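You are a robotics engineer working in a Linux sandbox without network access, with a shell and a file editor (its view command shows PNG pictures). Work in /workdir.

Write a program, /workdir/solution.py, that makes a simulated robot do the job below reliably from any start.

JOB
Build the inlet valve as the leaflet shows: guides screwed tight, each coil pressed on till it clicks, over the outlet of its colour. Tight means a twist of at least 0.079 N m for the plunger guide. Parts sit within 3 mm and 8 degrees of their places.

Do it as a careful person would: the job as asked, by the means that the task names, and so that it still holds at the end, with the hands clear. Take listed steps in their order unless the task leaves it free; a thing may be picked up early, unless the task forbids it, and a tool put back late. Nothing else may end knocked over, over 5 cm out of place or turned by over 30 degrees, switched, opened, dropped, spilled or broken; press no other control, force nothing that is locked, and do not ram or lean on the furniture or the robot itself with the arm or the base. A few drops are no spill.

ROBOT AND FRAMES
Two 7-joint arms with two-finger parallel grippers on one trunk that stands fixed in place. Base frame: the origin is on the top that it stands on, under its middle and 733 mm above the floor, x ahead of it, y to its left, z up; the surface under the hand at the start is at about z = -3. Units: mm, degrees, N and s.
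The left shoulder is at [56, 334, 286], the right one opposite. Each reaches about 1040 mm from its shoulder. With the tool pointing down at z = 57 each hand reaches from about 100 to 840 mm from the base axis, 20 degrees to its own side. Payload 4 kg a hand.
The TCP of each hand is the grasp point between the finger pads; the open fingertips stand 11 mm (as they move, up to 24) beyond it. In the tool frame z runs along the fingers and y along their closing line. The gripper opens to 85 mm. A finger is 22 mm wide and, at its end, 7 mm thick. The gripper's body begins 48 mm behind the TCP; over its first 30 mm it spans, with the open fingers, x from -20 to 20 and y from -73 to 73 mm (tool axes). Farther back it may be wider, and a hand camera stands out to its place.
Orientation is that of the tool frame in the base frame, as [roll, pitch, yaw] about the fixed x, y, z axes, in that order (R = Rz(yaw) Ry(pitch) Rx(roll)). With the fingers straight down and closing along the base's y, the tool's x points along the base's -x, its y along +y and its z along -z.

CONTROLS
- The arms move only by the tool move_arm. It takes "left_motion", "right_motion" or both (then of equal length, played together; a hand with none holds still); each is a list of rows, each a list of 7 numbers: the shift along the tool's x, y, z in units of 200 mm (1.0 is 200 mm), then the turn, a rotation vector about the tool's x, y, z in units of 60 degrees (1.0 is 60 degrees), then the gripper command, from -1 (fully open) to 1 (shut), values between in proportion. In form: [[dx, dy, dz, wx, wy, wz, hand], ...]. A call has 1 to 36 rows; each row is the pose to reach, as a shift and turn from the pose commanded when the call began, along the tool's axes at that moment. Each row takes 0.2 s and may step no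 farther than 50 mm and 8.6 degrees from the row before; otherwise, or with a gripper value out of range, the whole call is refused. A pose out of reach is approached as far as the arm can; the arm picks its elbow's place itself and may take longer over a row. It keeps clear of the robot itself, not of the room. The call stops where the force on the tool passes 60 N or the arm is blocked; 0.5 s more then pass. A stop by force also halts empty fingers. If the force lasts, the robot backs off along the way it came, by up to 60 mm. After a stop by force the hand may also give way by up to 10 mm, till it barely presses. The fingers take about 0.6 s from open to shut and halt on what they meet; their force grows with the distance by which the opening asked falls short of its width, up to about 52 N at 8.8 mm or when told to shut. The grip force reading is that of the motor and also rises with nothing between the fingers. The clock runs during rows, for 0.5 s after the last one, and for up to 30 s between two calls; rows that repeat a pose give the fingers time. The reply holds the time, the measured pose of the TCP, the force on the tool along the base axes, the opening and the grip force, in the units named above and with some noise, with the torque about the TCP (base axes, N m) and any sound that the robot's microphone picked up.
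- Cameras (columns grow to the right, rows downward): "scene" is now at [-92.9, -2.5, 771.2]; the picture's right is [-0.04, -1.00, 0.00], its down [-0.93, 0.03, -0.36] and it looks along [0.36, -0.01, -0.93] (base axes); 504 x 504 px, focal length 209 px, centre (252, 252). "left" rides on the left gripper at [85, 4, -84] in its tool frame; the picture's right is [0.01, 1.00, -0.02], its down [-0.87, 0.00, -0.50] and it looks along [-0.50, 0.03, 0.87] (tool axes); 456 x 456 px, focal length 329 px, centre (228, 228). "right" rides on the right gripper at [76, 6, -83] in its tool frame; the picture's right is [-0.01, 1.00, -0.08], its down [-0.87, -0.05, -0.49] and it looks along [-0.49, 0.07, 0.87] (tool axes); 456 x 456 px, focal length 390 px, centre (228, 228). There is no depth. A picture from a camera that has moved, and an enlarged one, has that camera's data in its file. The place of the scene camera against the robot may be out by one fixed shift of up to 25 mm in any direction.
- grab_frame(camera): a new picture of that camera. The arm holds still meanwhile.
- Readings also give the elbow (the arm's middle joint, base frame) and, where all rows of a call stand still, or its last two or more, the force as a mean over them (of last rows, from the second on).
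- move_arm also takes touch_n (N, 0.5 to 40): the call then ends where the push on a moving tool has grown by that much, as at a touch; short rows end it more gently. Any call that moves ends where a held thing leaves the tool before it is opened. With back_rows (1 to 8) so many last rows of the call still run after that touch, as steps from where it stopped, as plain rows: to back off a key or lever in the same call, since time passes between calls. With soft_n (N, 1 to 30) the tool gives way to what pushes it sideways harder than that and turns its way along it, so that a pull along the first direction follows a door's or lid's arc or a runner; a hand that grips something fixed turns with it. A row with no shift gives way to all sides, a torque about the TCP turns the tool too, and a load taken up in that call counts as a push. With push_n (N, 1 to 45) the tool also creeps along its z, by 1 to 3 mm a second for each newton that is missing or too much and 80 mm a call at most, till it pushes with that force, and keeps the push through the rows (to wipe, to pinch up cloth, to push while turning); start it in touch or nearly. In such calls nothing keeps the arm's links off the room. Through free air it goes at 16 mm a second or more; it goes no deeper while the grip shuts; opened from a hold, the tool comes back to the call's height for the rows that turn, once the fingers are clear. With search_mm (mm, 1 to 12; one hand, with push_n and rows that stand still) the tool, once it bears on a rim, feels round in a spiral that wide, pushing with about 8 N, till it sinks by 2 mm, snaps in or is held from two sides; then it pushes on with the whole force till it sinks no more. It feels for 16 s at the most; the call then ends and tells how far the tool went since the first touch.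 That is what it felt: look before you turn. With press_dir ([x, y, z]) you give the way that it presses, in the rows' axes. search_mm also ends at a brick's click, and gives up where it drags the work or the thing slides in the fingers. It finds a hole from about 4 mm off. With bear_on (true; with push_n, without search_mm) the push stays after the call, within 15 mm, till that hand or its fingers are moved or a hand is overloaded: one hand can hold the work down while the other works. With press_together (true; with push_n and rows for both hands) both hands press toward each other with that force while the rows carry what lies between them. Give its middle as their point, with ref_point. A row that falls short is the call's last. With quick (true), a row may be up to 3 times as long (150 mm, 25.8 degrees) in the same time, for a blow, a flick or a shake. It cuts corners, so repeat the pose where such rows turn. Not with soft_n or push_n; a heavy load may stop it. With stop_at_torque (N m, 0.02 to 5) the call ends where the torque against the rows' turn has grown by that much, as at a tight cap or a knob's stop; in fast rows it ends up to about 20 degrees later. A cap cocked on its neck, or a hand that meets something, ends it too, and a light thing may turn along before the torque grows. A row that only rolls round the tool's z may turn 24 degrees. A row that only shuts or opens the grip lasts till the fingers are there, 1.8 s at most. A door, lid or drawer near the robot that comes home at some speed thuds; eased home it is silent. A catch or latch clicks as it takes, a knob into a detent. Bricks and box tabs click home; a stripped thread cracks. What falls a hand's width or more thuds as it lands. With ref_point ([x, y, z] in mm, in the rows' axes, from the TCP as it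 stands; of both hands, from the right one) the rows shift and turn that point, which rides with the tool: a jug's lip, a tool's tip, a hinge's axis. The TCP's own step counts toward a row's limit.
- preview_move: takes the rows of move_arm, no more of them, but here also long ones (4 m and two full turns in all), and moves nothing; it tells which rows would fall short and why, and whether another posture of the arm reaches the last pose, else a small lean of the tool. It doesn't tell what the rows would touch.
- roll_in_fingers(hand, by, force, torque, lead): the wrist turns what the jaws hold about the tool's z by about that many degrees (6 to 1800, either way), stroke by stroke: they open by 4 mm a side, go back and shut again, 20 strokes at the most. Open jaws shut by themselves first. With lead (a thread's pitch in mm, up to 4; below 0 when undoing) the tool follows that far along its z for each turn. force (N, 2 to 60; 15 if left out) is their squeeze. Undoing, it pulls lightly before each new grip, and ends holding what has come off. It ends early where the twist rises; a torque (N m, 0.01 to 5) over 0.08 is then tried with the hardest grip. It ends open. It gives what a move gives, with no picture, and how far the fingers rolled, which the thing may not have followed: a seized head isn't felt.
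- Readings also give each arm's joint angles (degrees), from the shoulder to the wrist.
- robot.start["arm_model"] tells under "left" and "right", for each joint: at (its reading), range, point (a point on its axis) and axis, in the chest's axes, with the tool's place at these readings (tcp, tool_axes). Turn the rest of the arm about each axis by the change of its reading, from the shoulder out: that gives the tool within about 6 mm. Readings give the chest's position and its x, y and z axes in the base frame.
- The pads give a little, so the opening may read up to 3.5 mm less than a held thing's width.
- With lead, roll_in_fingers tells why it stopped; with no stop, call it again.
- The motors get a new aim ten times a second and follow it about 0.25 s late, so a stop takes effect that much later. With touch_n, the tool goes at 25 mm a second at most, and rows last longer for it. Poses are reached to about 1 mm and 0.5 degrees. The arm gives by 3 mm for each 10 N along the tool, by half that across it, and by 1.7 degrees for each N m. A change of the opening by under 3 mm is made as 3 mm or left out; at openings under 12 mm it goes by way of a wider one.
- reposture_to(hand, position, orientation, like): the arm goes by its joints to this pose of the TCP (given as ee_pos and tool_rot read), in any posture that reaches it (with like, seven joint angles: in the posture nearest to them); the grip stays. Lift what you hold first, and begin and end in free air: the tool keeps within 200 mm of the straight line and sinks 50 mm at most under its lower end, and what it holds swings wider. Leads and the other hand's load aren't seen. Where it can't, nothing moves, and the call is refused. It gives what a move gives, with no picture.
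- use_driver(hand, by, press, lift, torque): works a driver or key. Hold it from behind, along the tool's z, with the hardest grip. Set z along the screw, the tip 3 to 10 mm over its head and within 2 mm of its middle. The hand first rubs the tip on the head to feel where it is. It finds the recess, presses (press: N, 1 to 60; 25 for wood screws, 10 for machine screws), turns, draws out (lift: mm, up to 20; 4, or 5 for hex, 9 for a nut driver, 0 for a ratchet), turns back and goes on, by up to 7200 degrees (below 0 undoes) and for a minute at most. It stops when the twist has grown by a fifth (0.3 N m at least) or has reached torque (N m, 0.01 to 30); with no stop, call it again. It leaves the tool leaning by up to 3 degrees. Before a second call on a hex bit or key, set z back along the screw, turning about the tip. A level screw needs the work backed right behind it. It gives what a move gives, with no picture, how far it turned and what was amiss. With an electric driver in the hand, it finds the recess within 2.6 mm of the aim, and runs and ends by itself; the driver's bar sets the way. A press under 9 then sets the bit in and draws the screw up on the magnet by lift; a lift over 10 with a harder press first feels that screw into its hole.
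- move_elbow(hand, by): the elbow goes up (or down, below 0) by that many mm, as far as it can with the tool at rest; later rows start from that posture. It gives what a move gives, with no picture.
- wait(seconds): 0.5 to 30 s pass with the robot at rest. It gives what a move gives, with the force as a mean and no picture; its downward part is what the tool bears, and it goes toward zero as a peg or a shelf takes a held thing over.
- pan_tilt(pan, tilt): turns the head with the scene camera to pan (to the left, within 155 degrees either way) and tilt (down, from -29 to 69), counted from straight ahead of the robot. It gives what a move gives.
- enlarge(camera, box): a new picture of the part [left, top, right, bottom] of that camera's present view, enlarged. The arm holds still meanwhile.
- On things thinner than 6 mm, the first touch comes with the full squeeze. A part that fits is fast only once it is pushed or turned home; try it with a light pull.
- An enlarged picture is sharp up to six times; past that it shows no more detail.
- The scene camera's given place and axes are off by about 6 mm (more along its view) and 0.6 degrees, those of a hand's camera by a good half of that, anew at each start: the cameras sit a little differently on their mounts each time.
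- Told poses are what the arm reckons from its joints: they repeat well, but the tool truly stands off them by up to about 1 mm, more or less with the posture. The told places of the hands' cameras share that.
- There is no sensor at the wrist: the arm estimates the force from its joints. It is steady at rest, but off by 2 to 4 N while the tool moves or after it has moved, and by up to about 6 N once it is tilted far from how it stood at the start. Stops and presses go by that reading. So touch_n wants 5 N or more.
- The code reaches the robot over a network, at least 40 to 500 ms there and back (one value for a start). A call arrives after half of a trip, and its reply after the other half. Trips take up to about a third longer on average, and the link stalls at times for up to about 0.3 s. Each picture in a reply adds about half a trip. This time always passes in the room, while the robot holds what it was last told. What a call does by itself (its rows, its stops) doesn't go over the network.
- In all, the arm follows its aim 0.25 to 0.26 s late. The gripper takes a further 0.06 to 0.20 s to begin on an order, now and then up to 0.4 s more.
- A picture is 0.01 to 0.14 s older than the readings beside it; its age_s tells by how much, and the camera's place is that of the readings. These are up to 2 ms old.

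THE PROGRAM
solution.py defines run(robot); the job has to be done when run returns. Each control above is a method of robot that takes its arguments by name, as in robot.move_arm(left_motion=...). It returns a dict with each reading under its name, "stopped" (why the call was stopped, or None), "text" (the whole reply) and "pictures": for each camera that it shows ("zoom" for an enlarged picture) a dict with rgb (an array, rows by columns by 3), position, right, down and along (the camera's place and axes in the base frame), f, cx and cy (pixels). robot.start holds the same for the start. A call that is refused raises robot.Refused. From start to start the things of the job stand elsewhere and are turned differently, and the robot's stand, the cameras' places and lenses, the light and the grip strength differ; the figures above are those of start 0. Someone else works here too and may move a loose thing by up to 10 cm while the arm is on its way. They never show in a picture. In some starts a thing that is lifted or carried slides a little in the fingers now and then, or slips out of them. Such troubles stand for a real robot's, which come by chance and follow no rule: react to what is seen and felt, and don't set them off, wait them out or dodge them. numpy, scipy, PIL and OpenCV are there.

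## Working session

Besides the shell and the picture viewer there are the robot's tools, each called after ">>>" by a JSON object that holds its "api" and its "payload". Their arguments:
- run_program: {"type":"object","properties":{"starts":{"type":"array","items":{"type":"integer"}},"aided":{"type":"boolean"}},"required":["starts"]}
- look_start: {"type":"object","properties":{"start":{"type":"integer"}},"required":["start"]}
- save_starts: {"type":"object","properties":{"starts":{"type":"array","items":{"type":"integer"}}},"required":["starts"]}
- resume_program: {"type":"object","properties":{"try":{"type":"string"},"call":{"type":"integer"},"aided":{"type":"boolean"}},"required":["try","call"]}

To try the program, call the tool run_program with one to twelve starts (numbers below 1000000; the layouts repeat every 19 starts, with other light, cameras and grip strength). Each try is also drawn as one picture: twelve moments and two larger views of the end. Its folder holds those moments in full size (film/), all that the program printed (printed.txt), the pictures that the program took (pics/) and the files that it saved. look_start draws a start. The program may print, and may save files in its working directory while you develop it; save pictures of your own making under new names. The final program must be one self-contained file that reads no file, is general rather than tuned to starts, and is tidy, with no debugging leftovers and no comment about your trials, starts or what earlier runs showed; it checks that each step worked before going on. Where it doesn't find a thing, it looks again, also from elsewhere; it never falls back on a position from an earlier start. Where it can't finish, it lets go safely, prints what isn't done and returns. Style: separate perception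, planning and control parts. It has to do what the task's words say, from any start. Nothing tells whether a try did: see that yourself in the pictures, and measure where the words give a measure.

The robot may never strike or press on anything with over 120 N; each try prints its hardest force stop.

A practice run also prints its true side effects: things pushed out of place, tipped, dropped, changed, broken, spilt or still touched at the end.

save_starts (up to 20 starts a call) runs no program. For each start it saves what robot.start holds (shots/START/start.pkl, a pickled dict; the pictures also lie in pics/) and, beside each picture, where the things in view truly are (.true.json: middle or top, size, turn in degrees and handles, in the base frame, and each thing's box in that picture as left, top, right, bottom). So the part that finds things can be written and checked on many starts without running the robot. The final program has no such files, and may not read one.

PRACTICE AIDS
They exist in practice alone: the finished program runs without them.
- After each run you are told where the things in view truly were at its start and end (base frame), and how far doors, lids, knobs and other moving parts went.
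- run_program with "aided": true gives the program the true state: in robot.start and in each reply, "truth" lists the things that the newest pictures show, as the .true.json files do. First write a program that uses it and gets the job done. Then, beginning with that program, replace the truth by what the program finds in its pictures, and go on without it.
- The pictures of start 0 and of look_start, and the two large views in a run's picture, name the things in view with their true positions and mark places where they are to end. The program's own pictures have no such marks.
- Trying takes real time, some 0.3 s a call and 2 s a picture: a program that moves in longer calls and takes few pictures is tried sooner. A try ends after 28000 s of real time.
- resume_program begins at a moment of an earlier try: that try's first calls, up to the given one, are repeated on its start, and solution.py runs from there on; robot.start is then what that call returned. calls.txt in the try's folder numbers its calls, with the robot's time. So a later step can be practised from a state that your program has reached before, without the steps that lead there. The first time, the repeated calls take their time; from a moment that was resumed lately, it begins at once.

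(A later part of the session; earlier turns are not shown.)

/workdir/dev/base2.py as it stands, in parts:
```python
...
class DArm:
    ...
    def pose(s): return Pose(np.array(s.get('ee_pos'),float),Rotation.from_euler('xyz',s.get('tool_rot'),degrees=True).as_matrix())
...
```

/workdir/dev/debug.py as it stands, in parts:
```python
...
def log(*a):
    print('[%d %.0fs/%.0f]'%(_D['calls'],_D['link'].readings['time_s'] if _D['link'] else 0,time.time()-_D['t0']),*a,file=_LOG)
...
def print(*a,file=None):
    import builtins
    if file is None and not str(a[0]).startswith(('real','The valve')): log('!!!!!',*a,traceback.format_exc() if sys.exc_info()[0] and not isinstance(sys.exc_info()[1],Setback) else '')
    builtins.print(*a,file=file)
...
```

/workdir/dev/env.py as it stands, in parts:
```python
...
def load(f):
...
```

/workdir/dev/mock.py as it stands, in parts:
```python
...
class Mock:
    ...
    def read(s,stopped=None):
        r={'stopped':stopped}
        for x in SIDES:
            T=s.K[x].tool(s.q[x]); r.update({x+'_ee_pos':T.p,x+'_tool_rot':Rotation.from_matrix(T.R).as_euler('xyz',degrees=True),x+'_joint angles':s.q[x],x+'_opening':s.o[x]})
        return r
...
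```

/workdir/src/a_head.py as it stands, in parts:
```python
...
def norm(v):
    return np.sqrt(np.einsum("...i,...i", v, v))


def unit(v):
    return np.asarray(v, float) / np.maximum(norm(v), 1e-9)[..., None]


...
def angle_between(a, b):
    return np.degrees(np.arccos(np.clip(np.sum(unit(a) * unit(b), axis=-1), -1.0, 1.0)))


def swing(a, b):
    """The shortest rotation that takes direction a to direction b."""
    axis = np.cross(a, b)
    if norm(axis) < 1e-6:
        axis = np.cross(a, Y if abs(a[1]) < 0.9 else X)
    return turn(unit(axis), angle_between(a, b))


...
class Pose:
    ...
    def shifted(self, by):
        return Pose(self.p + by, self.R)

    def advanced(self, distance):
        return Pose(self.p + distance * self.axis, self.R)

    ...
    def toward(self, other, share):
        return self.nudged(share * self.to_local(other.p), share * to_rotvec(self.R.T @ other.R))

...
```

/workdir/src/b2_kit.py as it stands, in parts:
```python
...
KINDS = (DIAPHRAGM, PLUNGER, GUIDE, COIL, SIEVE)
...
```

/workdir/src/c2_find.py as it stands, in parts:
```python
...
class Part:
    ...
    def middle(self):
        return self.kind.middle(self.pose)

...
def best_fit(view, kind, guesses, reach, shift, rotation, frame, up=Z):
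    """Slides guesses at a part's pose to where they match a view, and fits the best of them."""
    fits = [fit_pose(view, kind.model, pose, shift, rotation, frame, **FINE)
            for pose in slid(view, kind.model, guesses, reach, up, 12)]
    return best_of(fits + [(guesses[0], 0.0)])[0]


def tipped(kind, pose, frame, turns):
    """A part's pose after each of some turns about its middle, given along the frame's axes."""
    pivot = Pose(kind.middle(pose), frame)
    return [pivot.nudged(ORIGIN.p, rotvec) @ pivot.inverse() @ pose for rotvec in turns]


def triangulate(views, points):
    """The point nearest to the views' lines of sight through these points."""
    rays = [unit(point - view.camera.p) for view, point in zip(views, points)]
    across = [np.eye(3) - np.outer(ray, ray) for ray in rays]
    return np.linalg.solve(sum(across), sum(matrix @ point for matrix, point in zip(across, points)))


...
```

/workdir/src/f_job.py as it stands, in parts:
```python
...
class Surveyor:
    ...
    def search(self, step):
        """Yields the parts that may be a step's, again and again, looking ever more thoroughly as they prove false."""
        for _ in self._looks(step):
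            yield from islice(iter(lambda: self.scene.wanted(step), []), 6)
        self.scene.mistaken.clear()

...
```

```bash
cd /workdir && cat src/d2_plan.py; cat dev/debug.py; cat dev/build.py
```

```text
WIDE_OPEN = 85.0
STAND_OFF = 110.0


@dataclass(eq=False)
class Option:
    """A pose for the tool, reached in a straight line from a waiting pose `back` from it."""
    tool: Pose
    cost: float = 0.0
    back: np.ndarray = field(default_factory=lambda: np.zeros(3))
    closed: float = WIDE_OPEN
    opening: float = WIDE_OPEN

    @property
    def waiting(self):
        return self.tool.shifted(self.back)


@dataclass(eq=False)
class Plan:
    """An option with the arm that takes it and that arm's posture at the waiting pose."""
    arm: object
    option: Option
    joints: np.ndarray
    cost: float


def pinches(tips, R, width, cost):
    """Options that bring the fingertips to a point, with more or less room beside the part."""
    for spare, dearer in ((14.0, 0.0), (6.0, 0.7)):
        yield Option(Pose(tips - fingertip(width) * R[:, 2], R), cost + dearer, -STAND_OFF * R[:, 2], width, width + spare)


def end_grasps(kind, pose, by_foot=False, leans=(0, 15, -15, 30, -30, 45, -45)):
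    """Grasps along a part's axis: over its top, or over its foot."""
    spins = [side + off for side in (0, 180) for off in (0, 15, -15, 30, -30)] if kind.terminals else range(0, 360, 15)
    width, height = (kind.width_between(0, kind.waist), kind.waist - 4) if by_foot else (kind.width, kind.hold + 4)
    shallower = -kind.waist / 3 if by_foot else (kind.length - kind.hold) / 3
    for spin, lean, shallow, aside in product(spins, leans, (0, 1), (0.0, 3.5, -3.5, 6.5, -6.5)):
        R = turn(Z, spin) @ turn(Y, lean) @ (np.eye(3) if by_foot else DOWN)
        cost = (abs(lean) + 30 * (abs(lean) > 15)) / 7.0 + 1.5 * shallow + (aside / 4.0) ** 2
        cost += abs(wrap(2.0 * spin)) / 40.0 * bool(kind.terminals)
        tips = (height + shallow * shallower) * Z + R @ (aside, 0.0, 4.0)
        yield from pinches(pose.to_world(tips), pose.R @ R, width, cost)


def side_grasps(kind, pose):
    """Grasps across a lying part. Those near its foot leave its top free for the other hand."""
    across = unit(np.cross(pose.axis, Z))
    frame = np.column_stack([pose.axis, across, np.cross(pose.axis, across)])
    for (higher, dearer), roll, pitch, half_turn, depth in product(
            ((0.0, 0.0), (0.2, 2.0), (0.5, 8.0), (1.0, 9.0)), (0, 10, -10, 20, -20, 32, -32),
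            (0, 13, -13, 26, -26, 40, -40), (0, 180), (0.65, 0.45, 0.3)):
        height = kind.waist - 11.0 + higher * (kind.length - kind.waist)
        width = kind.width_between(height - 11.0, height + 11.0)
        R = frame @ turn(X, roll) @ turn(Y, pitch) @ turn(Z, half_turn)
        cost = dearer + angle_between(R[:, 2], -Z) / 20.0 + abs(pitch) / 15.0 + 5.0 * (0.65 - depth)
        yield from pinches(pose.advanced(height).p + depth * width / 2 * R[:, 2], R, width, cost)


def lengthwise_grasps(kind, pose):
    """Grasps by the two ends of a lying part, which serve only to move it to an easier place."""
    along = unit(pose.axis * (1, 1, 0))
    middle = kind.middle(pose) * (1, 1, 0) + kind.lowest(pose) * Z
    for lean, y in product((0, 15, -15, 30, -30, 42, -42), (along, -along)):
        R = np.column_stack([np.cross(y, -Z), y, -Z]) @ turn(Y, lean)
        tips = middle + (2.5 + 11.0 * abs(R[2, 0])) * Z + 3.0 * R[:, 2] * (1, 1, 0)
        yield from pinches(tips, R, kind.length + 1.0, 9.0 + abs(lean) / 10.0)


def grasps(part):
    kind, pose, tilt = part.kind, part.pose, part.tilt
    if tilt < 65.0 or tilt > 125.0:
        yield from end_grasps(kind, pose, by_foot=tilt > 90.0)
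    if 30.0 < tilt < 150.0:
        yield from side_grasps(kind, pose)
    if 70.0 < tilt < 110.0:
        yield from lengthwise_grasps(kind, pose)


def placings(held, targets, rise):
    """Options that lower a held part onto each of the poses `targets`."""
    return [Option(target @ held.grip.inverse(), 0.0, rise * Z, held.width, held.width + 8.0) for target in targets]


def set_downs(held, spots):
    """Options that set a held part on one of some spots: upright or as it lay, or else just as it hangs."""
    part, hand = held.part, hand_model(round(held.width)).corners
    rests = (ORIGIN.R if angle_between(held.grip.axis, -Z) < 50.0 else part.pose.R, 0.0), (DOWN @ held.grip.R, 10.0)
    for (R, cost), spot, yaw in product(rests, spots, range(0, 360, 30)):
        tool = Pose.flat(*spot, yaw) @ Pose(-(part.kind.model.corners @ R[2]).min() * Z, R) @ held.grip.inverse()
        fall = max(0.0, spot[2] + 1.0 - tool.to_world(hand)[:, 2].min())
        if fall < 12.0:
            yield Option(tool.shifted(fall * Z), cost + fall, STAND_OFF * Z, held.width, held.width + 8.0)


def presentations(held, side):
    """Options that hold a part out in free air with its top toward the other hand, on the `side` (sign of y)."""
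    for x, y, heading, rise in product((260, 330, 400, 470), (-90, 0, 90), (0, 30, -30, 60, -60), (0, 20, 40, 60)):
        axis = turn(Z, 90.0 * side + heading) @ turn(Y, -rise) @ X
        R = swing(held.grip.axis, axis)
        aside = [v - axis * (v @ axis) for v in (R[:, 2], -Z)]
        if norm(aside[0]) > 0.2:
            R = turn(axis, np.degrees(np.arctan2(np.cross(*aside) @ axis, np.dot(*aside)))) @ R
        cost = (angle_between(R[:, 2], -Z) ** 2 + (90.0 - rise) ** 2 + heading ** 2) / 1000.0 + np.hypot(x - 380, y) / 100.0
        yield Option(Pose(np.array([x, y, 170.0]) - R @ held.grip.p, R), cost, -70.0 * R[:, 2], held.width, held.width + 8.0)


def viewpoints(point, distance, things, unlike=()):
    """Options from which a hand's camera has a clear sight of a point, and another one than some earlier views."""
    for yaw, lean, farther in product(range(0, 360, 20), (0, 15, -15, -30, -45, -60), (1.0, 1.35)):
        R = turn(Z, yaw) @ turn(Y, lean) @ DOWN
        eye = point - R @ turn(Y, -22.0) @ (farther * distance * Z)
        if all(angle_between(eye - point, view.camera.p - point) > 30.0 for view in unlike) and not any(
                model.hides(at.to_local([point + 8.0 * Z]), at.to_local(eye))[0] for model, at in things):
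            yield Option(Pose(eye - R @ (80.0, 5.0, -84.0), R), abs(lean) / 25.0 + 10.0 * (farther - 1.0))


@lru_cache
def hand_points(closed, opening):
    """Points all over the hand for a range of openings, and the room that each needs around it."""
    boxes = list(enumerate(hand_model(opening).shapes)) + list(enumerate(hand_model(closed).shapes))[:2]
    grain = [(4.5, 0.0)] * 2 + [(7.0, 0.0)] * 2 + [(13.0, 3.0)] * 2 + [(17.0, 7.0)] * 7
    points = [box.surface(grain[i][0]) for i, box in boxes]
    return np.vstack(points), np.concatenate([np.full(len(p), grain[i][1]) for p, (i, _) in zip(points, boxes)])


class Planner:
    """Chooses among options and finds ways between postures that keep clear of everything."""
    SWIVELS = np.array([0.0, 25.0, -25.0, 50.0, -50.0, 80.0, -80.0])
    TRAVEL_HEIGHT, FAR = 230.0, 40.0

    def __init__(self, scene, arms):
        self.scene, self.arms = scene, arms
        self.failed = []

    def other(self, arm):
        return self.arms[arm is self.arms[0]]

    def gaps(self, points, room, things):
        """The least gap between each set of points and the things, after the room that the points need."""
        room = np.broadcast_to(room, points.shape[:-1])
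        gaps = np.where(points[..., 2] - room > self.scene.table + 0.5, self.FAR, 0.0)
        extent = Box(points.reshape(-1, 3).min(axis=0), points.reshape(-1, 3).max(axis=0))
        for model, pose in things:
            if extent.distance(pose.to_world(model.middle)) < model.radius + room.max() + self.FAR:
                local = pose.to_local(points)
                near = model.bounds.distance(local) - room < self.FAR
                if near.any():
                    gaps[near] = np.minimum(gaps[near], model.distance(local[near]) - room[near])
        return gaps.min(axis=-1)

    def link_gaps(self, arm, q, things):
        points, _, tcp, tool = arm.chain.forward(q)
        ends = (arm.chain.shoulder + points[:, 3]) / 2, points[:, 3], points[:, 5], tcp - 175.0 * tool[..., 2]
        line = np.concatenate([np.linspace(a, b, 7, axis=1) for a, b in zip(ends, ends[1:])], axis=1)
        return self.gaps(line, np.repeat(arm.chain.RADII, 7), things)

    def clearance(self, arm, q):
        """The gap that the whole arm, with what it holds, keeps in each of these postures."""
        things = self.scene.things() + self.other(arm).bulk() + [(arm.chain.pedestal, ORIGIN)]
        points, room = hand_points(*[round(arm.opening)] * 2)
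        points, room = points[::3], room[::3]
        if arm.held:
            load = arm.held.grip.to_world(arm.held.part.kind.model.bounds.corners)
            points, room = np.vstack([points, load]), np.append(room, np.zeros(len(load)))
        _, _, tcp, tool = arm.chain.forward(q)
        hand = tcp[:, None] + points @ tool.transpose(0, 2, 1)
        over_table = hand[..., 2].min(axis=1) - self.scene.table - 30.0
        return np.min([self.gaps(hand, room, things), self.link_gaps(arm, q, things), over_table], axis=0)

    def is_clear(self, arm, q, least):
        return self.clearance(arm, q).min() >= least

    def plans(self, options, arms, but=None, beside=None, least=1.0):
        """Yields workable plans, the better ones first and those that may brush a loose part last.

        `but` is the part to be gripped, and `beside` the other arm's bulk where that arm is not parked.
        """
        options, ready = sorted(options, key=lambda option: option.cost), []
        things = self.scene.fixtures() + (beside or []) + [(arm.chain.pedestal, ORIGIN) for arm in self.arms]
        if but and but.kind.terminals:
            things.append((Model(*but.kind.terminals), but.pose))
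        for first in range(0, len(options), 48):
            batch = options[first:first + 48]
            free = [(option, min(gap, self._hand_gap(option, self.scene.parts(but))))
                    for option in batch if (gap := self._hand_gap(option, things)) >= least]
            for arm in arms:
                parked = [] if beside else self.other(arm).bulk(self.other(arm).parking)
                usable = [(option, gap) for option, gap in free if self._hand_gap(option, parked) >= 5.0]
                ready += self._postures(arm, *zip(*usable), things + parked) if usable else []
            ready.sort(key=lambda plan: plan.cost)
            while ready and (first + 48 >= len(options) or ready[0].cost < batch[-1].cost + 2.5):
                yield ready.pop(0)

    def best(self, options, arms, **details):
        return next(self.plans(options, arms, **details), None)

    def _hand_gap(self, option, things):
        points, room = hand_points(round(option.closed), round(option.opening))
        shares = np.array([0.0, 0.15, 0.5, 1.0][:4 if option.back.any() else 1])
        swept = option.tool.to_world(points) + shares[:, None, None] * option.back
        return self.gaps(swept, room, things).min()

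    def _postures(self, arm, options, gaps, things):
        """For each option that the arm can take, the plan with its best posture."""
        index, swivel = (a.ravel() for a in np.meshgrid(range(len(options)), self.SWIVELS))
        p, R, back = (np.array(a)[index] for a in zip(*((o.tool.p, o.tool.R, o.back) for o in options)))
        q, works = arm.chain.solve(p, R, swivel)
        margin, room = np.inf, np.inf
        for share in (0.0, 0.5, 1.0):
            q, reached = arm.chain.follow(q, p + share * back, R)
            works, margin = works & reached, np.minimum(margin, arm.chain.margin(q))
            room = np.minimum(room, self.link_gaps(arm, q, things))
        cost = np.array([option.cost + self._failures(arm, option) + 0.6 * max(6.0 - gap, 0.0) + 15.0 * (gap < 1.0)
                         for option, gap in zip(options, gaps)])
        cost = (cost[index] + (swivel / 40.0) ** 2 + np.maximum(20.0 - margin, 0.0) / 8.0 + (self.FAR - room) / 15.0
                + np.abs(q - arm.joints).max(axis=1) / 150.0)
        best = {index[i]: i for i in np.argsort(-cost) if works[i] and margin[i] > 4.0 and room[i] > 8.0}
        return [Plan(arm, options[k], q[i], cost[i]) for k, i in best.items()]

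    def _failures(self, arm, option):
        return sum(4.0 for plan in self.failed if plan.arm is arm
                   and norm(plan.option.tool.p - option.tool.p) < 15.0 and plan.option.tool.turn_to(option.tool) < 20.0)

    def trace(self, arm, q, start, goal):
        """The postures on a straight line of the tool, for as long as the arm can follow it."""
        postures = [q]
        for share in np.linspace(0, 1, 2 + int(max(norm(goal.p - start.p) / 25.0, start.turn_to(goal) / 8.0)))[1:]:
            pose = start.toward(goal, share)
            q, reached = arm.chain.follow(postures[-1][None], pose.p, pose.R, 3)
            if not reached[0] or arm.chain.margin(q)[0] < 3.0:
                break
            postures.append(q[0])
        return np.array(postures)

    def arrival(self, plan):
        return self.trace(plan.arm, plan.joints, plan.option.waiting, plan.option.tool)[-1]

    def can_go_straight(self, plan):
        arm, goal = plan.arm, plan.option.waiting
        postures = self.trace(arm, arm.joints, arm.tool, goal)
        end = arm.chain.tool(postures[-1])
        return (norm(end.p - goal.p) < 2.0 and end.turn_to(goal) < 1.0
                and np.abs(postures[-1] - plan.joints).max() < 45.0 and self.is_clear(arm, postures[1:], 5.0))

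    def low_route(self, plan):
        """Postures by which the arm can swing right to a plan's waiting pose with room to spare, or none."""
        ends = plan.arm, plan.arm.joints, plan.joints
        return [] if self._tightness(*ends) else self._legs(*ends)

    def raised(self, arm, q):
        """The posture after lifting the tool as far toward the travelling height as it will go."""
        tool, ends = arm.chain.tool(q), [q]
        rise = self.TRAVEL_HEIGHT - tool.p[2]
        for aside in [ORIGIN.p, *(0.7 * circle(8))] if rise > 5.0 else []:
            postures = self.trace(arm, q, tool, tool.shifted(rise * (Z + aside)))
            if len(postures) > 1 and self.is_clear(arm, postures[1:], 3.0):
                ends.append(postures[-1])
                if arm.chain.tool(ends[-1]).p[2] > self.TRAVEL_HEIGHT - 30.0 and self.is_clear(arm, postures[-1:], 15.0):
                    return ends[-1]
        return max(ends, key=lambda end: arm.chain.tool(end).p[2])

    def route(self, arm, goal):
        """Postures through which the arm can go by its joints to the goal, or None."""
        nodes = np.array([arm.joints, goal, *arm.trail, *self._hubs(arm, goal)])
        cost, checked = np.abs(nodes[:, None] - nodes).max(axis=2) + 15.0, set()
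        while True:
            _, before = dijkstra(cost, indices=0, return_predecessors=True)
            if before[1] < 0:
                return None
            path = [1]
            while path[0]:
                path.insert(0, before[path[0]])
            swings = list(zip(path, path[1:]))
            if checked.issuperset(swings):
                return [q for a, b in swings for q in self._legs(arm, nodes[a], nodes[b])]
            a, b = next(ends for ends in reversed(swings) if ends not in checked)
            cost[a, b] = cost[b, a] = cost[a, b] + self._tightness(arm, nodes[a], nodes[b])
            checked |= {(a, b), (b, a)}

    def _hubs(self, arm, goal):
        """High postures around the arm's base, with the hand rolled as it is at either end of the way."""
        for heading, (radius, height) in product(range(-150, 151, 30), ((210, 400), (400, 380))):
            q = arm.chain.hanging(heading, radius, height)
            for roll in {arm.joints[6], goal[6]}:
                if self.is_clear(arm, np.append(q[:6], roll)[None], 20.0):
                    yield np.append(q[:6], roll)

    def _tightness(self, arm, a, b):
        """What a swing costs for passing close to things: nothing, much, or infinitely much."""
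        gaps = self.clearance(arm, np.linspace(a, b, 3 + int(np.abs(b - a).max() / 4.0)))
        edge = 1 + len(gaps) // 6
        if gaps.min() >= 3.0 and gaps[edge:-edge].min() >= 12.0:
            return 0.0
        return 1000.0 if gaps.min() >= min(5.0, gaps[0] - 1.0, gaps[-1] - 1.0) else np.inf

    def _legs(self, arm, a, b):
        """A swing cut into legs on which the tool stays near the straight line."""
        tcp = arm.chain.forward(np.linspace(a, b, 9))[2]
        if Rod(tcp[0], tcp[-1] + 0.1).distance(tcp).max() < 120.0 and tcp[:, 2].min() > tcp[::8, 2].min() - 30.0:
            return [b]
        return self._legs(arm, a, (a + b) / 2) + self._legs(arm, (a + b) / 2, b)
import pickle,time,traceback,sys
np.set_printoptions(suppress=True,precision=2,linewidth=200)
_D=dict(n=0,link=None,t0=time.time(),calls=0)
_LOG=open('log.txt','w',buffering=1)
def log(*a):
    print('[%d %.0fs/%.0f]'%(_D['calls'],_D['link'].readings['time_s'] if _D['link'] else 0,time.time()-_D['t0']),*a,file=_LOG)
def _draw(view,items,k=1,sp=3):
    im=cv2.resize((255*(np.clip(view.rgb,0,255)/255)**.8).astype(np.uint8),None,fx=k,fy=k,interpolation=cv2.INTER_CUBIC if k>1 else cv2.INTER_AREA)[...,::-1].copy()
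    for m,pose in items:
        _,px,_=view.outline(m,pose,max(0.8,sp/k/view.pixels_per_mm(pose.p)))
        for u,v in (px+.5)*k-.5: cv2.circle(im,(int(round(u*8)),int(round(v*8))),5,(0,255,0),-1,cv2.LINE_AA,3)
    return im
def _pk(v):
    return dict(rgb=cv2.imencode('.jpg',v.rgb.astype(np.uint8),[1,97,cv2.IMWRITE_JPEG_SAMPLING_FACTOR,cv2.IMWRITE_JPEG_SAMPLING_FACTOR_444])[1].ravel(),cam=(v.camera.p,v.camera.R),told=(v.told.p,v.told.R),f=v.f,centre=v.centre,
                cover=[(_name(m),p.p,p.R) for m,p in v.cover])
def _name(m):
    for k in KINDS:
        if m is k.model: return k.name
    for n in ('VALVE','BOARD','RACK','MAST','LEAFLET_BULK','MANIFOLD'):
        if m is globals()[n]: return n
    if len(m.shapes) in (9,13) and isinstance(m.shapes[0],Box) and m.shapes[0].low[0]==-11: return ('hand',round(2*m.shapes[0].low[1]),len(m.shapes)==13)
    return 'manifold' if m.shapes[0] is MANIFOLD.shapes[0] else 'other'
def _save(tag,views,items,**data):
    _D['n']+=1; name='d%03d_%s'%(_D['n'],tag)
    pickle.dump(dict(views=[_pk(v) for v in views],items=[(_name(m),p.p,p.R) for m,p in items],**data),open(name+'.pkl','wb')); return name
def _wrap(owner,name,after):
    f=globals()[name] if owner is None else getattr(owner,name)
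    def g(*a,**k):
        r=f(*a,**k); after(r,*a,**k); return r
    if owner is None: globals()[name]=g
    else: setattr(owner,name,g)
def _diff(a,b,R=np.eye(3)): return 'd',R.T@(a.p-b.p),'rot',R.T@to_rotvec(a.R@b.R.T)
_call=Link.call
def _call2(self,control,**k):
    _D['link']=self; _D['calls']+=1
    if _D['calls']>1300: raise TimeoutError
    try: r=_call(self,control,**k)
    except Setback as e: log('REFUSED',e); raise
    if r.get('truth') and r.get('pictures'): _D['truth']=r['truth']
    side=k.get('hand') or ('left' if 'left_motion' in k else 'right')
    if control=='preview_move':
        if 'every row is in reach' not in r: log('preview',r['text'][:300].replace('\n',' | '))
    elif control not in('grab_frame','enlarge'):
        ex={a:b for a,b in r.items() if not a.startswith(('left_','right_','chest','head ','head,','stopped','stops so')) and 'allow a turn' not in a and a not in('text','pictures','time_s','truth','arm_model')}
        st=r['stopped']; st='touch' if st and 'changed by as much' in st else st
        if st or ex or 'push_n' in k or _D.get('verbose'): log(' ',control,side[0],{a:b for a,b in k.items() if a in('push_n','search_mm')} or '',r.get(side+'_ee_pos'),'F',r.get(side+'_wrist_force'),'o',r.get(side+'_opening'),st or '',ex or '',list(r.get('pictures') or ''))
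    return r
Link.call=_call2
_wrap(None,'find_near',lambda r,view,model,pose,reach:log('near %.2f'%r[1],*_diff(r[0],pose),_save('near',[view],[(model,r[0])])))
_wrap(Surveyor,'_touch_seat',lambda r,self,arm,valve:(log('touch level',r-SEAT_RIM,'was',valve.p[2]),pickle.dump(r,open('touch_%s.pkl'%arm.side,'wb'))))
_wrap(Surveyor,'_calibrate_hand',lambda r,self,arm:log('CAL',arm.side,arm.camera_error.p,to_rotvec(arm.camera_error.R),'valve',self.scene.valve.p,self.scene.valve.yaw,'bias',arm.bias))
_wrap(Surveyor,'calibrate',lambda r,self:log('colours',r,'scene error',self.scene_error.p,to_rotvec(self.scene_error.R),'rack',self.scene.rack.p,'leaflet',self.scene.leaflet.p))
def _pp(p): return '%s%s%s(%d,%d)%.2f'%(p.kind.name[0],p.colour[0] if p.kind is COIL else '','/%d'%p.tilt if p.tilt>5 else '',*p.middle[:2],p.score)
def _parts(r,self):
    _D['n']+=1; name='d%03d_find'%_D['n']; im=_draw(self.flat,[(p.kind.model,p.pose) for p in r]); im[~self.known]//=2; im[self.odd,2]=255; cv2.imwrite(name+'.jpg',im)
    s=self.scene; pickle.dump(dict(views=[_pk(self.view)],fix=[(a.p,a.R) for a in (s.valve,s.leaflet,s.rack)],fitted=[(k.kind.name,k.place) for k in s.fitted]),open(name+'.pkl','wb'))
    log('found',' '.join(_pp(p) for p in r),name)
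_wrap(PartFinder,'parts',_parts)
def _truth(kind,pose,R=np.eye(3)):
    T=[t for t in _D.get('truth',[]) if t['name'].endswith(kind.name)]
    if not T: return ''
    def mid(t):
        c=np.array(t['centre'],float)
        if kind is COIL and t['tilt']<20: c[:2]-=2.75*turn(Z,t['yaw']+90)[:2,0]
        return c
    t=min(T,key=lambda t:norm(mid(t)-kind.middle(pose)))
    return 'ERR %s tilt %d/%.0f'%((R.T@(kind.middle(pose)-mid(t))).round(1),t['tilt'],angle_between(pose.axis,Z))
def _fit(tag,r,views,kind,pose,R=np.eye(3),**data):
    log('%s %s %.2f'%(tag,kind.name[:4],r[1]),'d',(R.T@(kind.middle(r[0])-kind.middle(pose))).round(1),'rot',(R.T@to_rotvec(r[0].R@pose.R.T)).round(1),_truth(kind,r[0],R),_save(tag,views,[(kind.model,r[0])],guess=(pose.p,pose.R),truth=_D.get('truth'),**data))
_wrap(None,'refine_resting',lambda r,view,kind,pose,reach:_fit({5.0:'rest',1.5:'last',2.0:'seat',0.8:'sock'}[reach],r,[view],kind,pose))
_wrap(None,'refine_held',lambda r,view,kind,pose,tool,sq:_fit('held',r,[view],kind,pose,tool.R,tool=(tool.p,tool.R),squash=sq))
_wrap(None,'refine_by_two',lambda r,a,b,kind,pose:kind in KINDS and _fit('two',r,[a,b],kind,pose))
_wrap(None,'refine_freely',lambda r,a,b,kind,pose:_fit('free',r,[b,a],kind,pose))
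_wrap(Surveyor,'examine',lambda r,self,step,arm=None:log('examined',step.name,r))
_wrap(Builder,'_see_place',lambda r,self,arm,step:log('place',arm.tool.R.T@(r-self.scene.valve.to_world(step.place))))
_lg=Arm.let_go
def _lg2(self):
    if self.held and 'B' in _D: log('let go o',self.opening,'at',_D['B'].scene.valve.to_local(self.load.p))
    _lg(self)
Arm.let_go=_lg2
_wrap(Arm,'take',lambda r,self,part,width:log('took',self.side,part.kind.name,'o',self.opening,'gf',self._reading('grip_force'),'grip',self.held.grip.p-fingertip(width)*Z))
_go=Driver.go
def _go2(self,plan):
    o=plan.option; log('go',plan.arm.side,o.tool.p.round(),'tilt %.0f yaw %.0f'%(angle_between(o.tool.axis,-Z),wrap(o.tool.yaw+180)),'cost %.1f/%.1f'%(o.cost,plan.cost),'open',o.opening,'q',plan.joints.round().astype(int)); _go(self,plan)
    d=np.abs(plan.arm.joints-plan.joints).max()
    if d>45: log('   posture differs',plan.arm.joints.round().astype(int))
Driver.go=_go2
_wrap(Planner,'route',lambda r,self,arm,goal:log('   route',arm.side,None if r is None else len(r)))
_do=Builder._do
def _do2(self,step):
    _D['B']=self; log('=====',step.name); return _do(self,step)
Builder._do=_do2
def print(*a,file=None):
    import builtins
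    if file is None and not str(a[0]).startswith(('real','The valve')): log('!!!!!',*a,traceback.format_exc() if sys.exc_info()[0] and not isinstance(sys.exc_info()[1],Setback) else '')
    builtins.print(*a,file=file)
_run=run
def run(robot):
    try: _run(robot)
    except TimeoutError: print('dev limit')
    except Exception: log(traceback.format_exc()); print('CRASH, see log')
    finally: log('END',traceback.format_exc() if sys.exc_info()[0] else ''); print('real %.0f s'%(time.time()-_D['t0']))
"""build.py [final | extra files...]: concatenates src into solution.py"""
import sys
names=('a_head','b_shapes','b2_kit','c_core','c2_find','d_kin','d2_plan','e_ctrl','f_job')
s=''.join(open(f'/workdir/src/{n}.py').read() for n in names)
if sys.argv[1:]!=['final']:
    for f in ['debug']+sys.argv[1:]: s+='\n\n'+open(f'/workdir/dev/{f}.py').read()
compile(s,'solution.py','exec'); open('/workdir/solution.py','w').write(s); print(s.count('\n'),'lines')
import ast,builtins,re
core=''.join(open(f'/workdir/src/{n}.py').read() for n in names)
t=ast.parse(core); st=set(dir(builtins)); ld=set(); at=set(); df=set()
for n in ast.walk(t):
    if isinstance(n,ast.Name): (ld if isinstance(n.ctx,ast.Load) else st).add(n.id)
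    elif isinstance(n,(ast.FunctionDef,ast.ClassDef)): st.add(n.name); df.add(n.name)
    elif isinstance(n,ast.arg): st.add(n.arg)
    elif isinstance(n,ast.alias): st.add(n.asname or n.name)
    elif isinstance(n,ast.Attribute): at.add(n.attr)
print('undefined',ld-st,'unused',st-ld-at-set(dir(builtins))-{'run','_','__init__','__post_init__','__matmul__'},'long',sum(len(l)>120 for l in core.split('\n')))
```

```bash
cd /workdir && cat dev/ed.py; cat dev/t_free2.py; cat dev/t_hp.py; ls dev; ls runs | tail -30; ls runs/*/d*_two.pkl runs/*/*/d*_two.pkl 2>/dev/null | wc -l; df -h . | tail -1; nproc
```

```text
def sub(path, old, new, count=1):
    path='/workdir/'+path; s=open(path).read(); assert s.count(old)==count, (path, s.count(old), old[:60]); open(path,'w').write(s.replace(old,new))
def cut(path, start, end, new):
    path='/workdir/'+path; s=open(path).read(); assert s.count(start)==1,(path,s.count(start),start); i=s.index(start); j=s.index(end,i) if end else len(s); open(path,'w').write(s[:i]+new+s[j:])
exec(open('/workdir/dev/env.py').read())
import re
rng=np.random.default_rng(1)
for run in sys.argv[1:]:
  for l in open(f'/workdir/runs/{run}/log.txt'):
    m=re.search(r'\] two (\w+) ([\d.]+) .* (d\d+_two)',l)
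    if not m or (m[1]=='guid' and rng.random()<.6): continue
    d=load(f'/workdir/runs/{run}/{m[3]}.pkl'); k=[k for k in KINDS if k.name[:4]==m[1]][0]; T=d['items'][0][1]
    g=tipped(k,T,np.eye(3),[rng.normal(size=3)*90])[0].shifted(rng.normal(size=3)*3); t=time.time()
    p,s=refine_freely(*d['views'][::-1],k,g); a=angle_between(p.axis,T.axis)
    print(run[4:],m[3][:4],m[1],m[2],'-> %.2f d %.1f a %.0f %.0fs'%(s,norm(k.middle(p)-k.middle(T)),min(a,180-a) if k is PLUNGER else a,time.time()-t),flush=True)
exec(open('/workdir/dev/env.py').read())
import re
D=[]
for f in sorted(glob.glob('/workdir/runs/03[256]_*/log.txt')):
    prev=''
    for l in open(f):
        m=re.search(r'\] held plun ([\d.]+) .* (d\d+_held)',l)
        if m and 'took' in prev: D.append((f[14:-8]+' '+m[2][1:4],load(os.path.dirname(f)+'/'+m[2]+'.pkl')))
        if m or 'took' in l: prev=l
print(len(D))
for name in sys.argv[1:]:
    r,rx,sh=map(float,name.split(',')); k=replace(PLUNGER,body=Lathe([(0, 0), (r, 0), (3.1, 1.2), (3.1, 24.8), (r, 26), (0, 26)],rims=(1,2,4))); out=[]
    for n,d in D:
        v=d['views'][0]; v.cover[0]=(hand_model(sh,False),v.cover[0][1])
        p,s=best_fit(d['views'][0],k,[d['guess']],1.5,(0.6,0.4,0.),(rx,0.7,1),d['tool'].R,-d['tool'].axis)
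        T=min((np.array(t['centre']) for t in d['truth'] if t['name']=='steel plunger'),key=lambda c:norm(c-p.p),default=k.middle(p))
        out.append([s,*(d['tool'].R.T@(k.middle(p)-T))])
    o=np.array(out); print(name,np.percentile(o[:,0],[0,5,10,25,50,90]),'rms',np.sqrt((o[:,1:]**2).mean(0)),[D[i][0] for i in np.argsort(o[:,0])[:4]],flush=True)
b_part.py
b_rack.py
b_valve.py
base.py
base2.py
build.py
bundle.py
cal0.pkl
cal0.py
cal1.pkl
debug.py
ed.py
env.py
f100.jpg
f101.jpg
f102.jpg
f103.jpg
f104.jpg
f105.jpg
f106.jpg
f107.jpg
f108.jpg
f109.jpg
f110.jpg
f111.jpg
f112.jpg
f113.jpg
f95.jpg
f96.jpg
f97.jpg
f98.jpg
f99.jpg
gr.py
lg.sh
lv.py
m.png
m2.png
mock.py
models0.py
mont.py
orbit.py
ov.py
ov0.png
ov1.png
ov2.png
ov3.png
p1.py
p10.py
p11.py
p12.py
p13.py
p2.py
p3.py
p4.py
p5.py
p6.py
p7.py
p8.py
p9.py
res.py
shape.py
show.py
st.py
t_down.py
t_fix.py
t_free.py
t_free2.py
t_grasp.py
t_help.py
t_hp.py
t_kin.py
t_leaf.py
t_parts.py
t_plan.py
t_rp.py
t_sal.py
t_thr.py
tools.py
vote.py
vote2.py
027_start2
027_start3
028_start0
029_start0
029_start1
030_start1
031_start1
031_start3
031_start6
031_start9
032_start2
032_start4
032_start5
032_start6
032_start7
032_start8
033_start4
034_start4
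035_start10
035_start11
035_start12
035_start13
035_start14
035_start15
036_start12
036_start16
036_start17
036_start18
036_start19
036_start7
125
/dev/vda        252G  4.1G   78G   6% /
2
```

```bash
cd /workdir && cat src/a_head.py; sed -n 1,175p src/b_shapes.py
```

```text
"""Builds the inlet valve: diaphragms, plungers, guides, coils and the sieve, in the leaflet's order.

Parts of the program: geometry, models, perception, planning, control and the job itself.
Lengths are in mm, angles in degrees, and poses in the robot's base frame unless noted.
"""
from collections import Counter, deque
from contextlib import suppress
from dataclasses import dataclass, field, replace
from functools import cached_property, lru_cache, reduce
from itertools import islice, permutations, product

import cv2
import numpy as np
from scipy import ndimage
from scipy.linalg import eigvalsh
from scipy.optimize import least_squares
from scipy.sparse.csgraph import dijkstra
from scipy.spatial.transform import Rotation

# ======================================================================== geometry

X, Y, Z = np.eye(3)
DOWN = np.diag([-1.0, 1.0, -1.0])
SIDES = ("left", "right")


def norm(v):
    return np.sqrt(np.einsum("...i,...i", v, v))


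def unit(v):
    return np.asarray(v, float) / np.maximum(norm(v), 1e-9)[..., None]


def wrap(angle):
    return (angle + 180.0) % 360.0 - 180.0


def turn(axis, angle):
    """Rotation matrices about a unit axis, one for each angle."""
    a = np.radians(angle)[..., None, None]
    k = np.cross(np.eye(3), axis)
    return np.eye(3) + np.sin(a) * k + (1.0 - np.cos(a)) * (k @ k)


def from_rotvec(vector):
    return Rotation.from_rotvec(vector, degrees=True).as_matrix()


def to_rotvec(matrix):
    return Rotation.from_matrix(matrix).as_rotvec(degrees=True)


def angle_between(a, b):
    return np.degrees(np.arccos(np.clip(np.sum(unit(a) * unit(b), axis=-1), -1.0, 1.0)))


def swing(a, b):
    """The shortest rotation that takes direction a to direction b."""
    axis = np.cross(a, b)
    if norm(axis) < 1e-6:
        axis = np.cross(a, Y if abs(a[1]) < 0.9 else X)
    return turn(unit(axis), angle_between(a, b))


@dataclass
class Pose:
    p: np.ndarray
    R: np.ndarray = field(default_factory=lambda: np.eye(3))

    @staticmethod
    def flat(x, y, z, yaw):
        return Pose(np.array([x, y, z], float), turn(Z, yaw))

    @property
    def axis(self):
        return self.R[:, 2]

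    @property
    def yaw(self):
        return float(np.degrees(np.arctan2(self.R[1, 0], self.R[0, 0])))

    def __matmul__(self, other):
        return Pose(self.p + self.R @ other.p, self.R @ other.R)

    def inverse(self):
        return Pose(-self.R.T @ self.p, self.R.T)

    def to_world(self, points):
        return np.asarray(points, float) @ self.R.T + self.p

    def to_local(self, points):
        return (np.asarray(points, float) - self.p) @ self.R

    def shifted(self, by):
        return Pose(self.p + by, self.R)

    def advanced(self, distance):
        return Pose(self.p + distance * self.axis, self.R)

    def nudged(self, shift, rotvec):
        """Shifted and turned along its own axes."""
        return self @ Pose(np.asarray(shift, float), from_rotvec(rotvec))

    def toward(self, other, share):
        return self.nudged(share * self.to_local(other.p), share * to_rotvec(self.R.T @ other.R))

    def turn_to(self, other):
        return float(norm(to_rotvec(self.R.T @ other.R)))


ORIGIN = Pose(np.zeros(3))


# ======================================================================== shapes


class Lathe:
    """A solid of revolution about a vertical axis, given by its (radius, height) outline.

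    `rims` lists the outline's corners that show as edges (all of them if left out).
    """
    CELL, BORDER = 0.1, 3.0

    def __init__(self, outline, at=(0.0, 0.0), rims=None):
        self.outline = np.array(outline, float)
        self.at = np.array([*at, 0.0])
        self.rims = [i for i, (r, _) in enumerate(self.outline) if r > 0 and (rims is None or i in rims)]
        self.radius = self.outline[:, 0].max()
        self.bottom, self.top = self.outline[:, 1].min(), self.outline[:, 1].max()
        self.bounds = Box(self.at + (-self.radius, -self.radius, self.bottom),
                          self.at + (self.radius, self.radius, self.top))
        spans = {}
        for r in np.sort(self.outline[:, 0]):
            heights = self.outline[self.outline[:, 0] >= r, 1]
            spans[heights.min(), heights.max()] = r
        self.drums = [(r, low, high) for (low, high), r in spans.items()]
        self.origin = np.array([0.0, self.bottom - self.BORDER])
        cells = np.rint((self.outline - self.origin) / self.CELL).astype(np.int32)
        section = np.zeros(cells.max(axis=0)[::-1] + 2, np.uint8)
        cv2.fillPoly(section, [cells], 1)
        self.section = ndimage.binary_erosion(np.pad(section, ((0, 0), (2, 0)), "edge"), iterations=2)[:, 2:]

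    def hides(self, points, eye):
        enter, leave = self.bounds.crossing(points, eye)
        hidden = enter < leave
        steps = np.linspace(enter[hidden], leave[hidden], 40).T[..., None]
        d = points[hidden, None] + steps * unit(eye - points[hidden])[:, None] - self.at
        cells = np.stack([d[..., 2] - self.origin[1], np.hypot(d[..., 0], d[..., 1])]) / self.CELL + 0.5
        rows, cols = (np.clip(c, 0, n - 1).astype(int) for c, n in zip(cells, self.section.shape))
        hidden[hidden] = self.section[rows, cols].any(axis=1)
        return hidden

    def distance(self, points):
        """Signed distance to the solid, with its hollows filled."""
        out, z = norm((points - self.at)[..., :2]), points[..., 2]
        return reduce(np.minimum, (corner_distance(out - r, np.maximum(z - high, low - z)) for r, low, high in self.drums))

    def moved(self, by):
        return Lathe(self.outline + (0.0, by[2]), self.at[:2] + by[:2], self.rims)

    def hulls(self):
        rings = [self.at + r * circle(16) + z * Z for r, z in self.outline]
        return [np.vstack(pair) for pair in zip(rings, rings[1:])]

    def edges(self, eye, spacing):
        for r, z in self.outline[self.rims]:
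            out = circle(max(12, int(2 * np.pi * r / spacing)))
            yield self.at + r * out + z * Z, out[:, [1, 0, 2]] * [-1, 1, 0]
        off = (eye - self.at)[:2]
        for (r, z0), (r1, z1) in zip(self.outline, self.outline[1:]):
            if r == r1 and 0 < r < norm(off) and z1 - z0 > 2.0:
                for sign in (-1, 1):
                    a = np.arctan2(off[1], off[0]) + sign * np.arccos(r / norm(off))
                    foot = self.at + r * np.array([np.cos(a), np.sin(a), 0.0])
                    yield segment(foot + z0 * Z, foot + z1 * Z, spacing)


class Box:
    """A block between two corners; it has edges unless it is `plain`."""

    def __init__(self, low, high, plain=False):
        self.low, self.high = np.minimum(low, high).astype(float), np.maximum(low, high).astype(float)
        self.corners = np.where(np.indices((2, 2, 2)).reshape(3, 8).T, self.high, self.low)
        self.plain = plain

    def crossing(self, points, eye):
        """How far from each point its line to the eye enters and leaves the block."""
        toward = unit(eye - points) + 1e-9
        ends = (self.low + 0.15 - points) / toward, (self.high - 0.15 - points) / toward
        enter, leave = np.minimum(*ends).T, np.maximum(*ends).T
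        return reduce(np.maximum, enter, 0.5), reduce(np.minimum, leave, norm(eye - points))

    def hides(self, points, eye):
        return np.less(*self.crossing(points, eye))

    def distance(self, points):
        return corner_distance(*(np.maximum(self.low[i] - points[..., i], points[..., i] - self.high[i]) for i in range(3)))

    def moved(self, by):
        return Box(self.low + by, self.high + by, self.plain)

    def hulls(self):
        return [self.corners]

    def edges(self, eye, spacing):
        for i, bit in product(range(0 if self.plain else 8), (1, 2, 4)):
            if not i & bit and norm(self.corners[i + bit] - self.corners[i]) > 2.0:
                yield segment(self.corners[i], self.corners[i + bit], spacing)

    def surface(self, spacing):
        counts = np.ceil((self.high - self.low) / spacing).astype(int)
        grid = np.indices(counts + 1).reshape(3, -1).T / counts
        return self.low + (self.high - self.low) * grid[np.any(grid % 1 == 0, axis=1)]


class Rod:
    """A bar with round ends between two points. Without a radius it is a drawn line."""

    def __init__(self, a, b, radius=0.0):
        self.a, self.b, self.radius = np.array(a, float), np.array(b, float), radius

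    def hides(self, points, eye):
        if not self.radius:
            return np.zeros(len(points), bool)
        return (self.distance(np.linspace(points, eye, 30)) < 0).any(axis=0)

    def distance(self, points):
        along = self.b - self.a
        share = np.clip((points - self.a) @ along / (along @ along), 0.0, 1.0)
        return norm(points - self.a - share[..., None] * along) - self.radius

    def hulls(self):
        ball = self.radius * unit(np.indices((3, 3, 3)).reshape(3, -1).T - 1.0)
        stops = np.linspace(self.a, self.b, 8 if self.radius else 0)
        return [np.vstack([ball + a, ball + b]) for a, b in zip(stops, stops[1:])]

    def edges(self, eye, spacing):
        yield segment(self.a, self.b, spacing)


class Model:
    """A rigid thing made of simple shapes."""

    def __init__(self, *shapes):
        self.shapes = shapes
        self.hulls = [hull for shape in shapes for hull in shape.hulls()]
        self.corners = np.vstack(self.hulls)
        self.bounds = Box(self.corners.min(axis=0), self.corners.max(axis=0))
        self.middle = (self.bounds.low + self.bounds.high) / 2
        self.radius = norm(self.corners - self.middle).max()

    def distance(self, points):
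        return reduce(np.minimum, (s.distance(points) for s in self.shapes))

    def hides(self, points, eye):
        """Which of these points (model frame) the model hides from the eye."""
        return np.any([s.hides(points, eye) for s in self.shapes], axis=0)

    def edges(self, eye, spacing):
        """Points on the edges that show from the eye (model frame), and the edges' directions there."""
        points, tangents = (np.vstack(a) for a in zip(*(e for s in self.shapes for e in s.edges(eye, spacing))))
        shown = ~self.hides(points, eye)
        return points[shown], tangents[shown]


def corner_distance(*beyond):
    """Signed distance to a convex corner, from the distances beyond each of its faces."""
    return np.sqrt(sum(np.maximum(d, 0.0) ** 2 for d in beyond)) + np.minimum(reduce(np.maximum, beyond), 0.0)


def circle(n):
    a = np.linspace(0, 2 * np.pi, n, endpoint=False)
    return np.column_stack([np.cos(a), np.sin(a), 0 * a])


def sphere(n):
    """Directions spread evenly all around."""
    z, a = np.linspace(-1, 1, n), np.arange(n) * np.pi * (3.0 - np.sqrt(5.0))
    return np.column_stack([np.sqrt(1 - z * z) * np.cos(a), np.sqrt(1 - z * z) * np.sin(a), z])


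def segment(a, b, spacing):
    n = max(2, int(norm(b - a) / spacing))
    return a + np.outer((np.arange(n) + 0.5) / n, b - a), np.tile(unit(b - a), (n, 1))
```

```bash
cd /workdir && cp -r src old/src_036 && cat dev/env.py && cat > dev/t_two.py <<'EOF'
exec(open('/workdir/dev/env.py').read())
import re
def new(first, second, kind, pose):
    sight, up = (unit(view.camera.p - kind.middle(pose)) for view in (first, second))
    guesses = [turned.shifted(mm * sight) for mm in range(-14, 15, 2)
               for turned in tipped(kind, pose, first.camera.R, np.outer((0, 8, -8, 16, -16), X))]
    other, share = best_fit(second, kind, guesses, 1.5, (2.0, 2.0, 0.0), (3.0, 3.0, 3.0), swing(Z, up), up)
    foot, top = (triangulate((first, second), (pose.advanced(up).p, other.advanced(up).p)) for up in (0.0, kind.length))
    mean = pose.toward(other, 0.5)
    return Pose((foot + top) / 2, swing(mean.axis, top - foot) @ mean.R).advanced(-kind.length / 2), share
for f in sorted(glob.glob('/workdir/runs/*/log.txt'))[int(sys.argv[1])::2]:
  for l in open(f):
    m=re.search(r'\] two (\w+) ([\d.]+) .* (d\d+_two)',l)
    if not m: continue
    try: d=load(os.path.dirname(f)+f'/{m[3]}.pkl')
    except Exception as e: continue
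    k=[k for k in KINDS if k.name[:4]==m[1]][0]
    T=[t for t in d.get('truth') or [] if t['name'].endswith(k.name)]
    if not T: continue
    t=min(T,key=lambda t:norm(np.array(t['centre'])-k.middle(d['guess'])))
    a,b=d['views']; side=abs(unit(b.camera.p-d['guess'].p)@a.camera.R[:,0]); out=''
    R=[]
    for fn in (refine_by_two,new):
        t0=time.time(); p,s=fn(a,b,k,d['guess']); R.append(p)
        out+=' | %.2f e%.1f t%+.1f %.0fs'%(s,norm(k.middle(p)-t['centre']),angle_between(p.axis,Z)-t['tilt'],time.time()-t0)
    print(f[14:-8].replace('start',''),m[3][1:4],m[1],'T%d'%t['tilt'],'side %.1f'%side,out,'diff %.1f %.1f'%(norm(R[0].p-R[1].p),angle_between(R[0].axis,R[1].axis)),flush=True)
EOF
(python3 dev/t_two.py 0 > /tmp/a.txt &  python3 dev/t_two.py 1 > /tmp/b.txt; wait); cat /tmp/a.txt /tmp/b.txt | wc -l;  cat /tmp/a.txt /tmp/b.txt | awk '$NF>1.5 || $(NF-1)>0.6' | sort
```

```text
import os
for _f in ('a_head','b_shapes','b2_kit','c_core','c2_find','d_kin','d2_plan','e_ctrl','f_job'):
    _p=f'/workdir/src/{_f}.py'
    if os.path.exists(_p): exec(compile(open(_p).read(),_p,'exec'))
import pickle,time,glob,sys,json
np.set_printoptions(suppress=True,precision=2,linewidth=200)
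def draw(view,items,k=1,gamma=0.8,sp=3):
    im=cv2.resize((255*(np.clip(view.rgb,0,255)/255)**gamma).astype(np.uint8),None,fx=k,fy=k,interpolation=cv2.INTER_CUBIC if k>1 else cv2.INTER_AREA)[...,::-1].copy()
    for m,pose in items:
        _,px,_=view.outline(m,pose,max(0.8,sp/k/view.pixels_per_mm(pose.p)))
        for u,v in (px+.5)*k-.5:
            if abs(u)<5000 and abs(v)<5000: cv2.circle(im,(int(round(u*8)),int(round(v*8))),5,(0,255,0),-1,cv2.LINE_AA,3)
    return im
def sheet(ims,cols,out='/workdir/dev/m.png'):
    h=max(i.shape[0] for i in ims); w=max(i.shape[1] for i in ims)
    ims=[cv2.copyMakeBorder(i,0,h-i.shape[0],0,w-i.shape[1],0) for i in ims]
    while len(ims)%cols: ims.append(ims[0]*0)
    cv2.imwrite(out,np.vstack([np.hstack(ims[i:i+cols]) for i in range(0,len(ims),cols)]))
def label(im,t,at=(4,16)): cv2.putText(im,str(t),at,0,.55,(0,255,255),1); return im
def mosaic(n):
    m=pickle.load(open(f'/workdir/data/m{n}.pkl','rb')); v=View.of(m); v.m=m
    v.table=float(np.mean([t['foot_top_z'][0] for t in m['truth'] if 'coil' in t['name']])); return v
def fake_start(m): return {'arm_model':m['arm_model'],'chest position':[-0.1,-0.1,285.9],'chest axes':np.eye(3).tolist()}
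def robot_cover(m):
    out=[(MAST,ORIGIN)]
    for s,y in zip(SIDES,(1,-1)):
        K=Kinematics(fake_start(m),s); sws=np.array([0,15,-15,30,-30,45,-45]*2); n=len(sws)
        q,ok=K.solve(np.tile([80,y*660,380.],(n,1)),np.tile(turn(Z,-90*y)@DOWN,(n,1,1)),sws)
        out.append((K.bulk(q[ok][0]),ORIGIN))
    return out
def tmid(t):
    c=np.array(t['centre'],float)
    if 'coil' in t['name']: c[:2]-=3*turn(Z,t['yaw']+90)[:2,0]
    return c
def tkind(t): return ([k for k in KINDS if t["name"].endswith(k.name)]+[None])[0]
def named(n):
    if isinstance(n,tuple): return hand_model(n[1],n[2])
    for k in KINDS:
        if k.name==n: return k.model
    return globals().get(n) or (MANIFOLD if n=='manifold' else None)
def load(f):
    d=pickle.load(open(f if f.endswith('pkl') else f+'.pkl','rb')); vs=[]
    for v in d['views']:
        rgb=v['rgb'] if np.ndim(v['rgb'])==3 else cv2.imdecode(v['rgb'],1)
        w=View(rgb,Pose(*v['cam']),v['f'],v['centre'],[(named(n),Pose(p,R)) for n,p,R in v['cover'] if named(n)]); w.told=Pose(*v['told']); vs.append(w)
    d['views']=vs
    if 'items' in d: d['items']=[(named(n),Pose(p,R)) for n,p,R in d['items']]
    for k in ('guess','tool'):
        if k in d: d[k]=Pose(*d[k])
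    return d
125
031_1 049 plun T0 side 0.4  | 0.35 e45.4 t+20.6 0s | 0.38 e46.2 t+18.0 0s diff 5.7 10.3
031_1 051 plun T0 side 0.1  | 0.34 e50.7 t+18.5 0s | 0.36 e48.4 t+17.4 1s diff 4.3 1.2
031_3 068 guid T103 side 0.5  | 0.59 e0.9 t+2.1 0s | 0.60 e0.9 t+0.1 1s diff 0.8 2.0
031_6 043 plun T0 side 0.3  | 0.14 e21.7 t+6.0 0s | 0.23 e20.8 t+15.6 1s diff 2.4 10.5
032_5 068 guid T103 side 0.5  | 0.61 e0.9 t+1.8 1s | 0.61 e0.9 t-0.2 1s diff 0.9 2.0
032_6 047 plun T0 side 0.5  | 0.65 e0.6 t+2.1 0s | 0.65 e0.6 t+0.1 1s diff 0.4 1.9
035_10 064 plun T0 side 0.2  | 0.31 e64.1 t+18.7 0s | 0.32 e64.7 t+16.9 1s diff 4.1 2.5
035_10 091 guid T103 side 0.6  | 0.64 e1.0 t+1.8 1s | 0.65 e1.0 t+0.1 1s diff 0.7 1.7
035_12 103 coil T58 side 0.2  | 0.29 e14.0 t+101.1 1s | 0.28 e13.1 t+102.0 1s diff 1.0 3.3
035_12 105 coil T58 side 0.4  | 0.20 e4.1 t+90.3 1s | 0.25 e8.2 t+96.6 1s diff 8.8 14.1
035_12 129 coil T58 side 0.5  | 0.20 e5.4 t+55.2 1s | 0.25 e6.9 t+46.4 1s diff 4.2 10.8
035_12 131 coil T58 side 0.1  | 0.40 e4.9 t+9.3 1s | 0.43 e5.2 t-2.7 1s diff 2.8 12.0
035_12 181 coil T58 side 0.2  | 0.24 e2.9 t+99.7 1s | 0.36 e3.0 t+101.4 1s diff 0.7 1.8
035_12 183 coil T58 side 0.4  | 0.24 e11.1 t+103.5 1s | 0.31 e7.9 t+101.6 1s diff 3.5 21.9
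035_12 207 coil T58 side 0.4  | 0.21 e2.7 t-31.1 1s | 0.29 e3.1 t-24.6 1s diff 2.4 13.7
035_12 209 coil T58 side 0.1  | 0.25 e4.3 t-34.3 1s | 0.28 e3.3 t-31.9 1s diff 1.4 3.2
035_12 233 coil T58 side 0.5  | 0.57 e3.7 t+0.9 1s | 0.57 e3.6 t-4.3 1s diff 1.3 5.5
035_12 235 coil T58 side 0.1  | 0.38 e4.7 t+10.1 1s | 0.47 e5.0 t-2.5 1s diff 2.9 12.7
035_13 048 plun T0 side 0.3  | 0.42 e2.7 t+12.7 0s | 0.66 e4.4 t+4.9 0s diff 5.1 9.2
035_13 050 plun T0 side 0.1  | 0.70 e0.5 t+1.1 0s | 0.73 e5.1 t+19.7 0s diff 8.7 18.6
035_13 060 plun T0 side 0.3  | 0.15 e137.6 t+25.7 0s | 0.33 e138.3 t+37.9 1s diff 4.8 19.0
035_13 062 plun T0 side 0.4  | 0.22 e122.0 t+19.5 0s | 0.23 e121.2 t+21.1 1s diff 0.7 3.0
035_14 058 plun T0 side 0.2  | 0.30 e64.1 t+19.6 0s | 0.31 e64.7 t+21.1 1s diff 3.7 2.4
035_14 060 plun T0 side 0.2  | 0.22 e59.6 t+25.0 0s | 0.25 e58.3 t+24.6 1s diff 2.7 2.2
035_15 049 plun T0 side 0.2  | 0.22 e61.5 t+23.2 0s | 0.22 e61.3 t+23.6 0s diff 2.3 1.9
035_15 051 plun T0 side 0.0  | 0.16 e48.6 t+25.5 0s | 0.38 e49.0 t+22.2 0s diff 0.9 3.4
036_19 043 plun T0 side 0.3  | 0.53 e0.9 t+9.4 0s | 0.53 e1.0 t+7.2 0s diff 0.3 2.2
```

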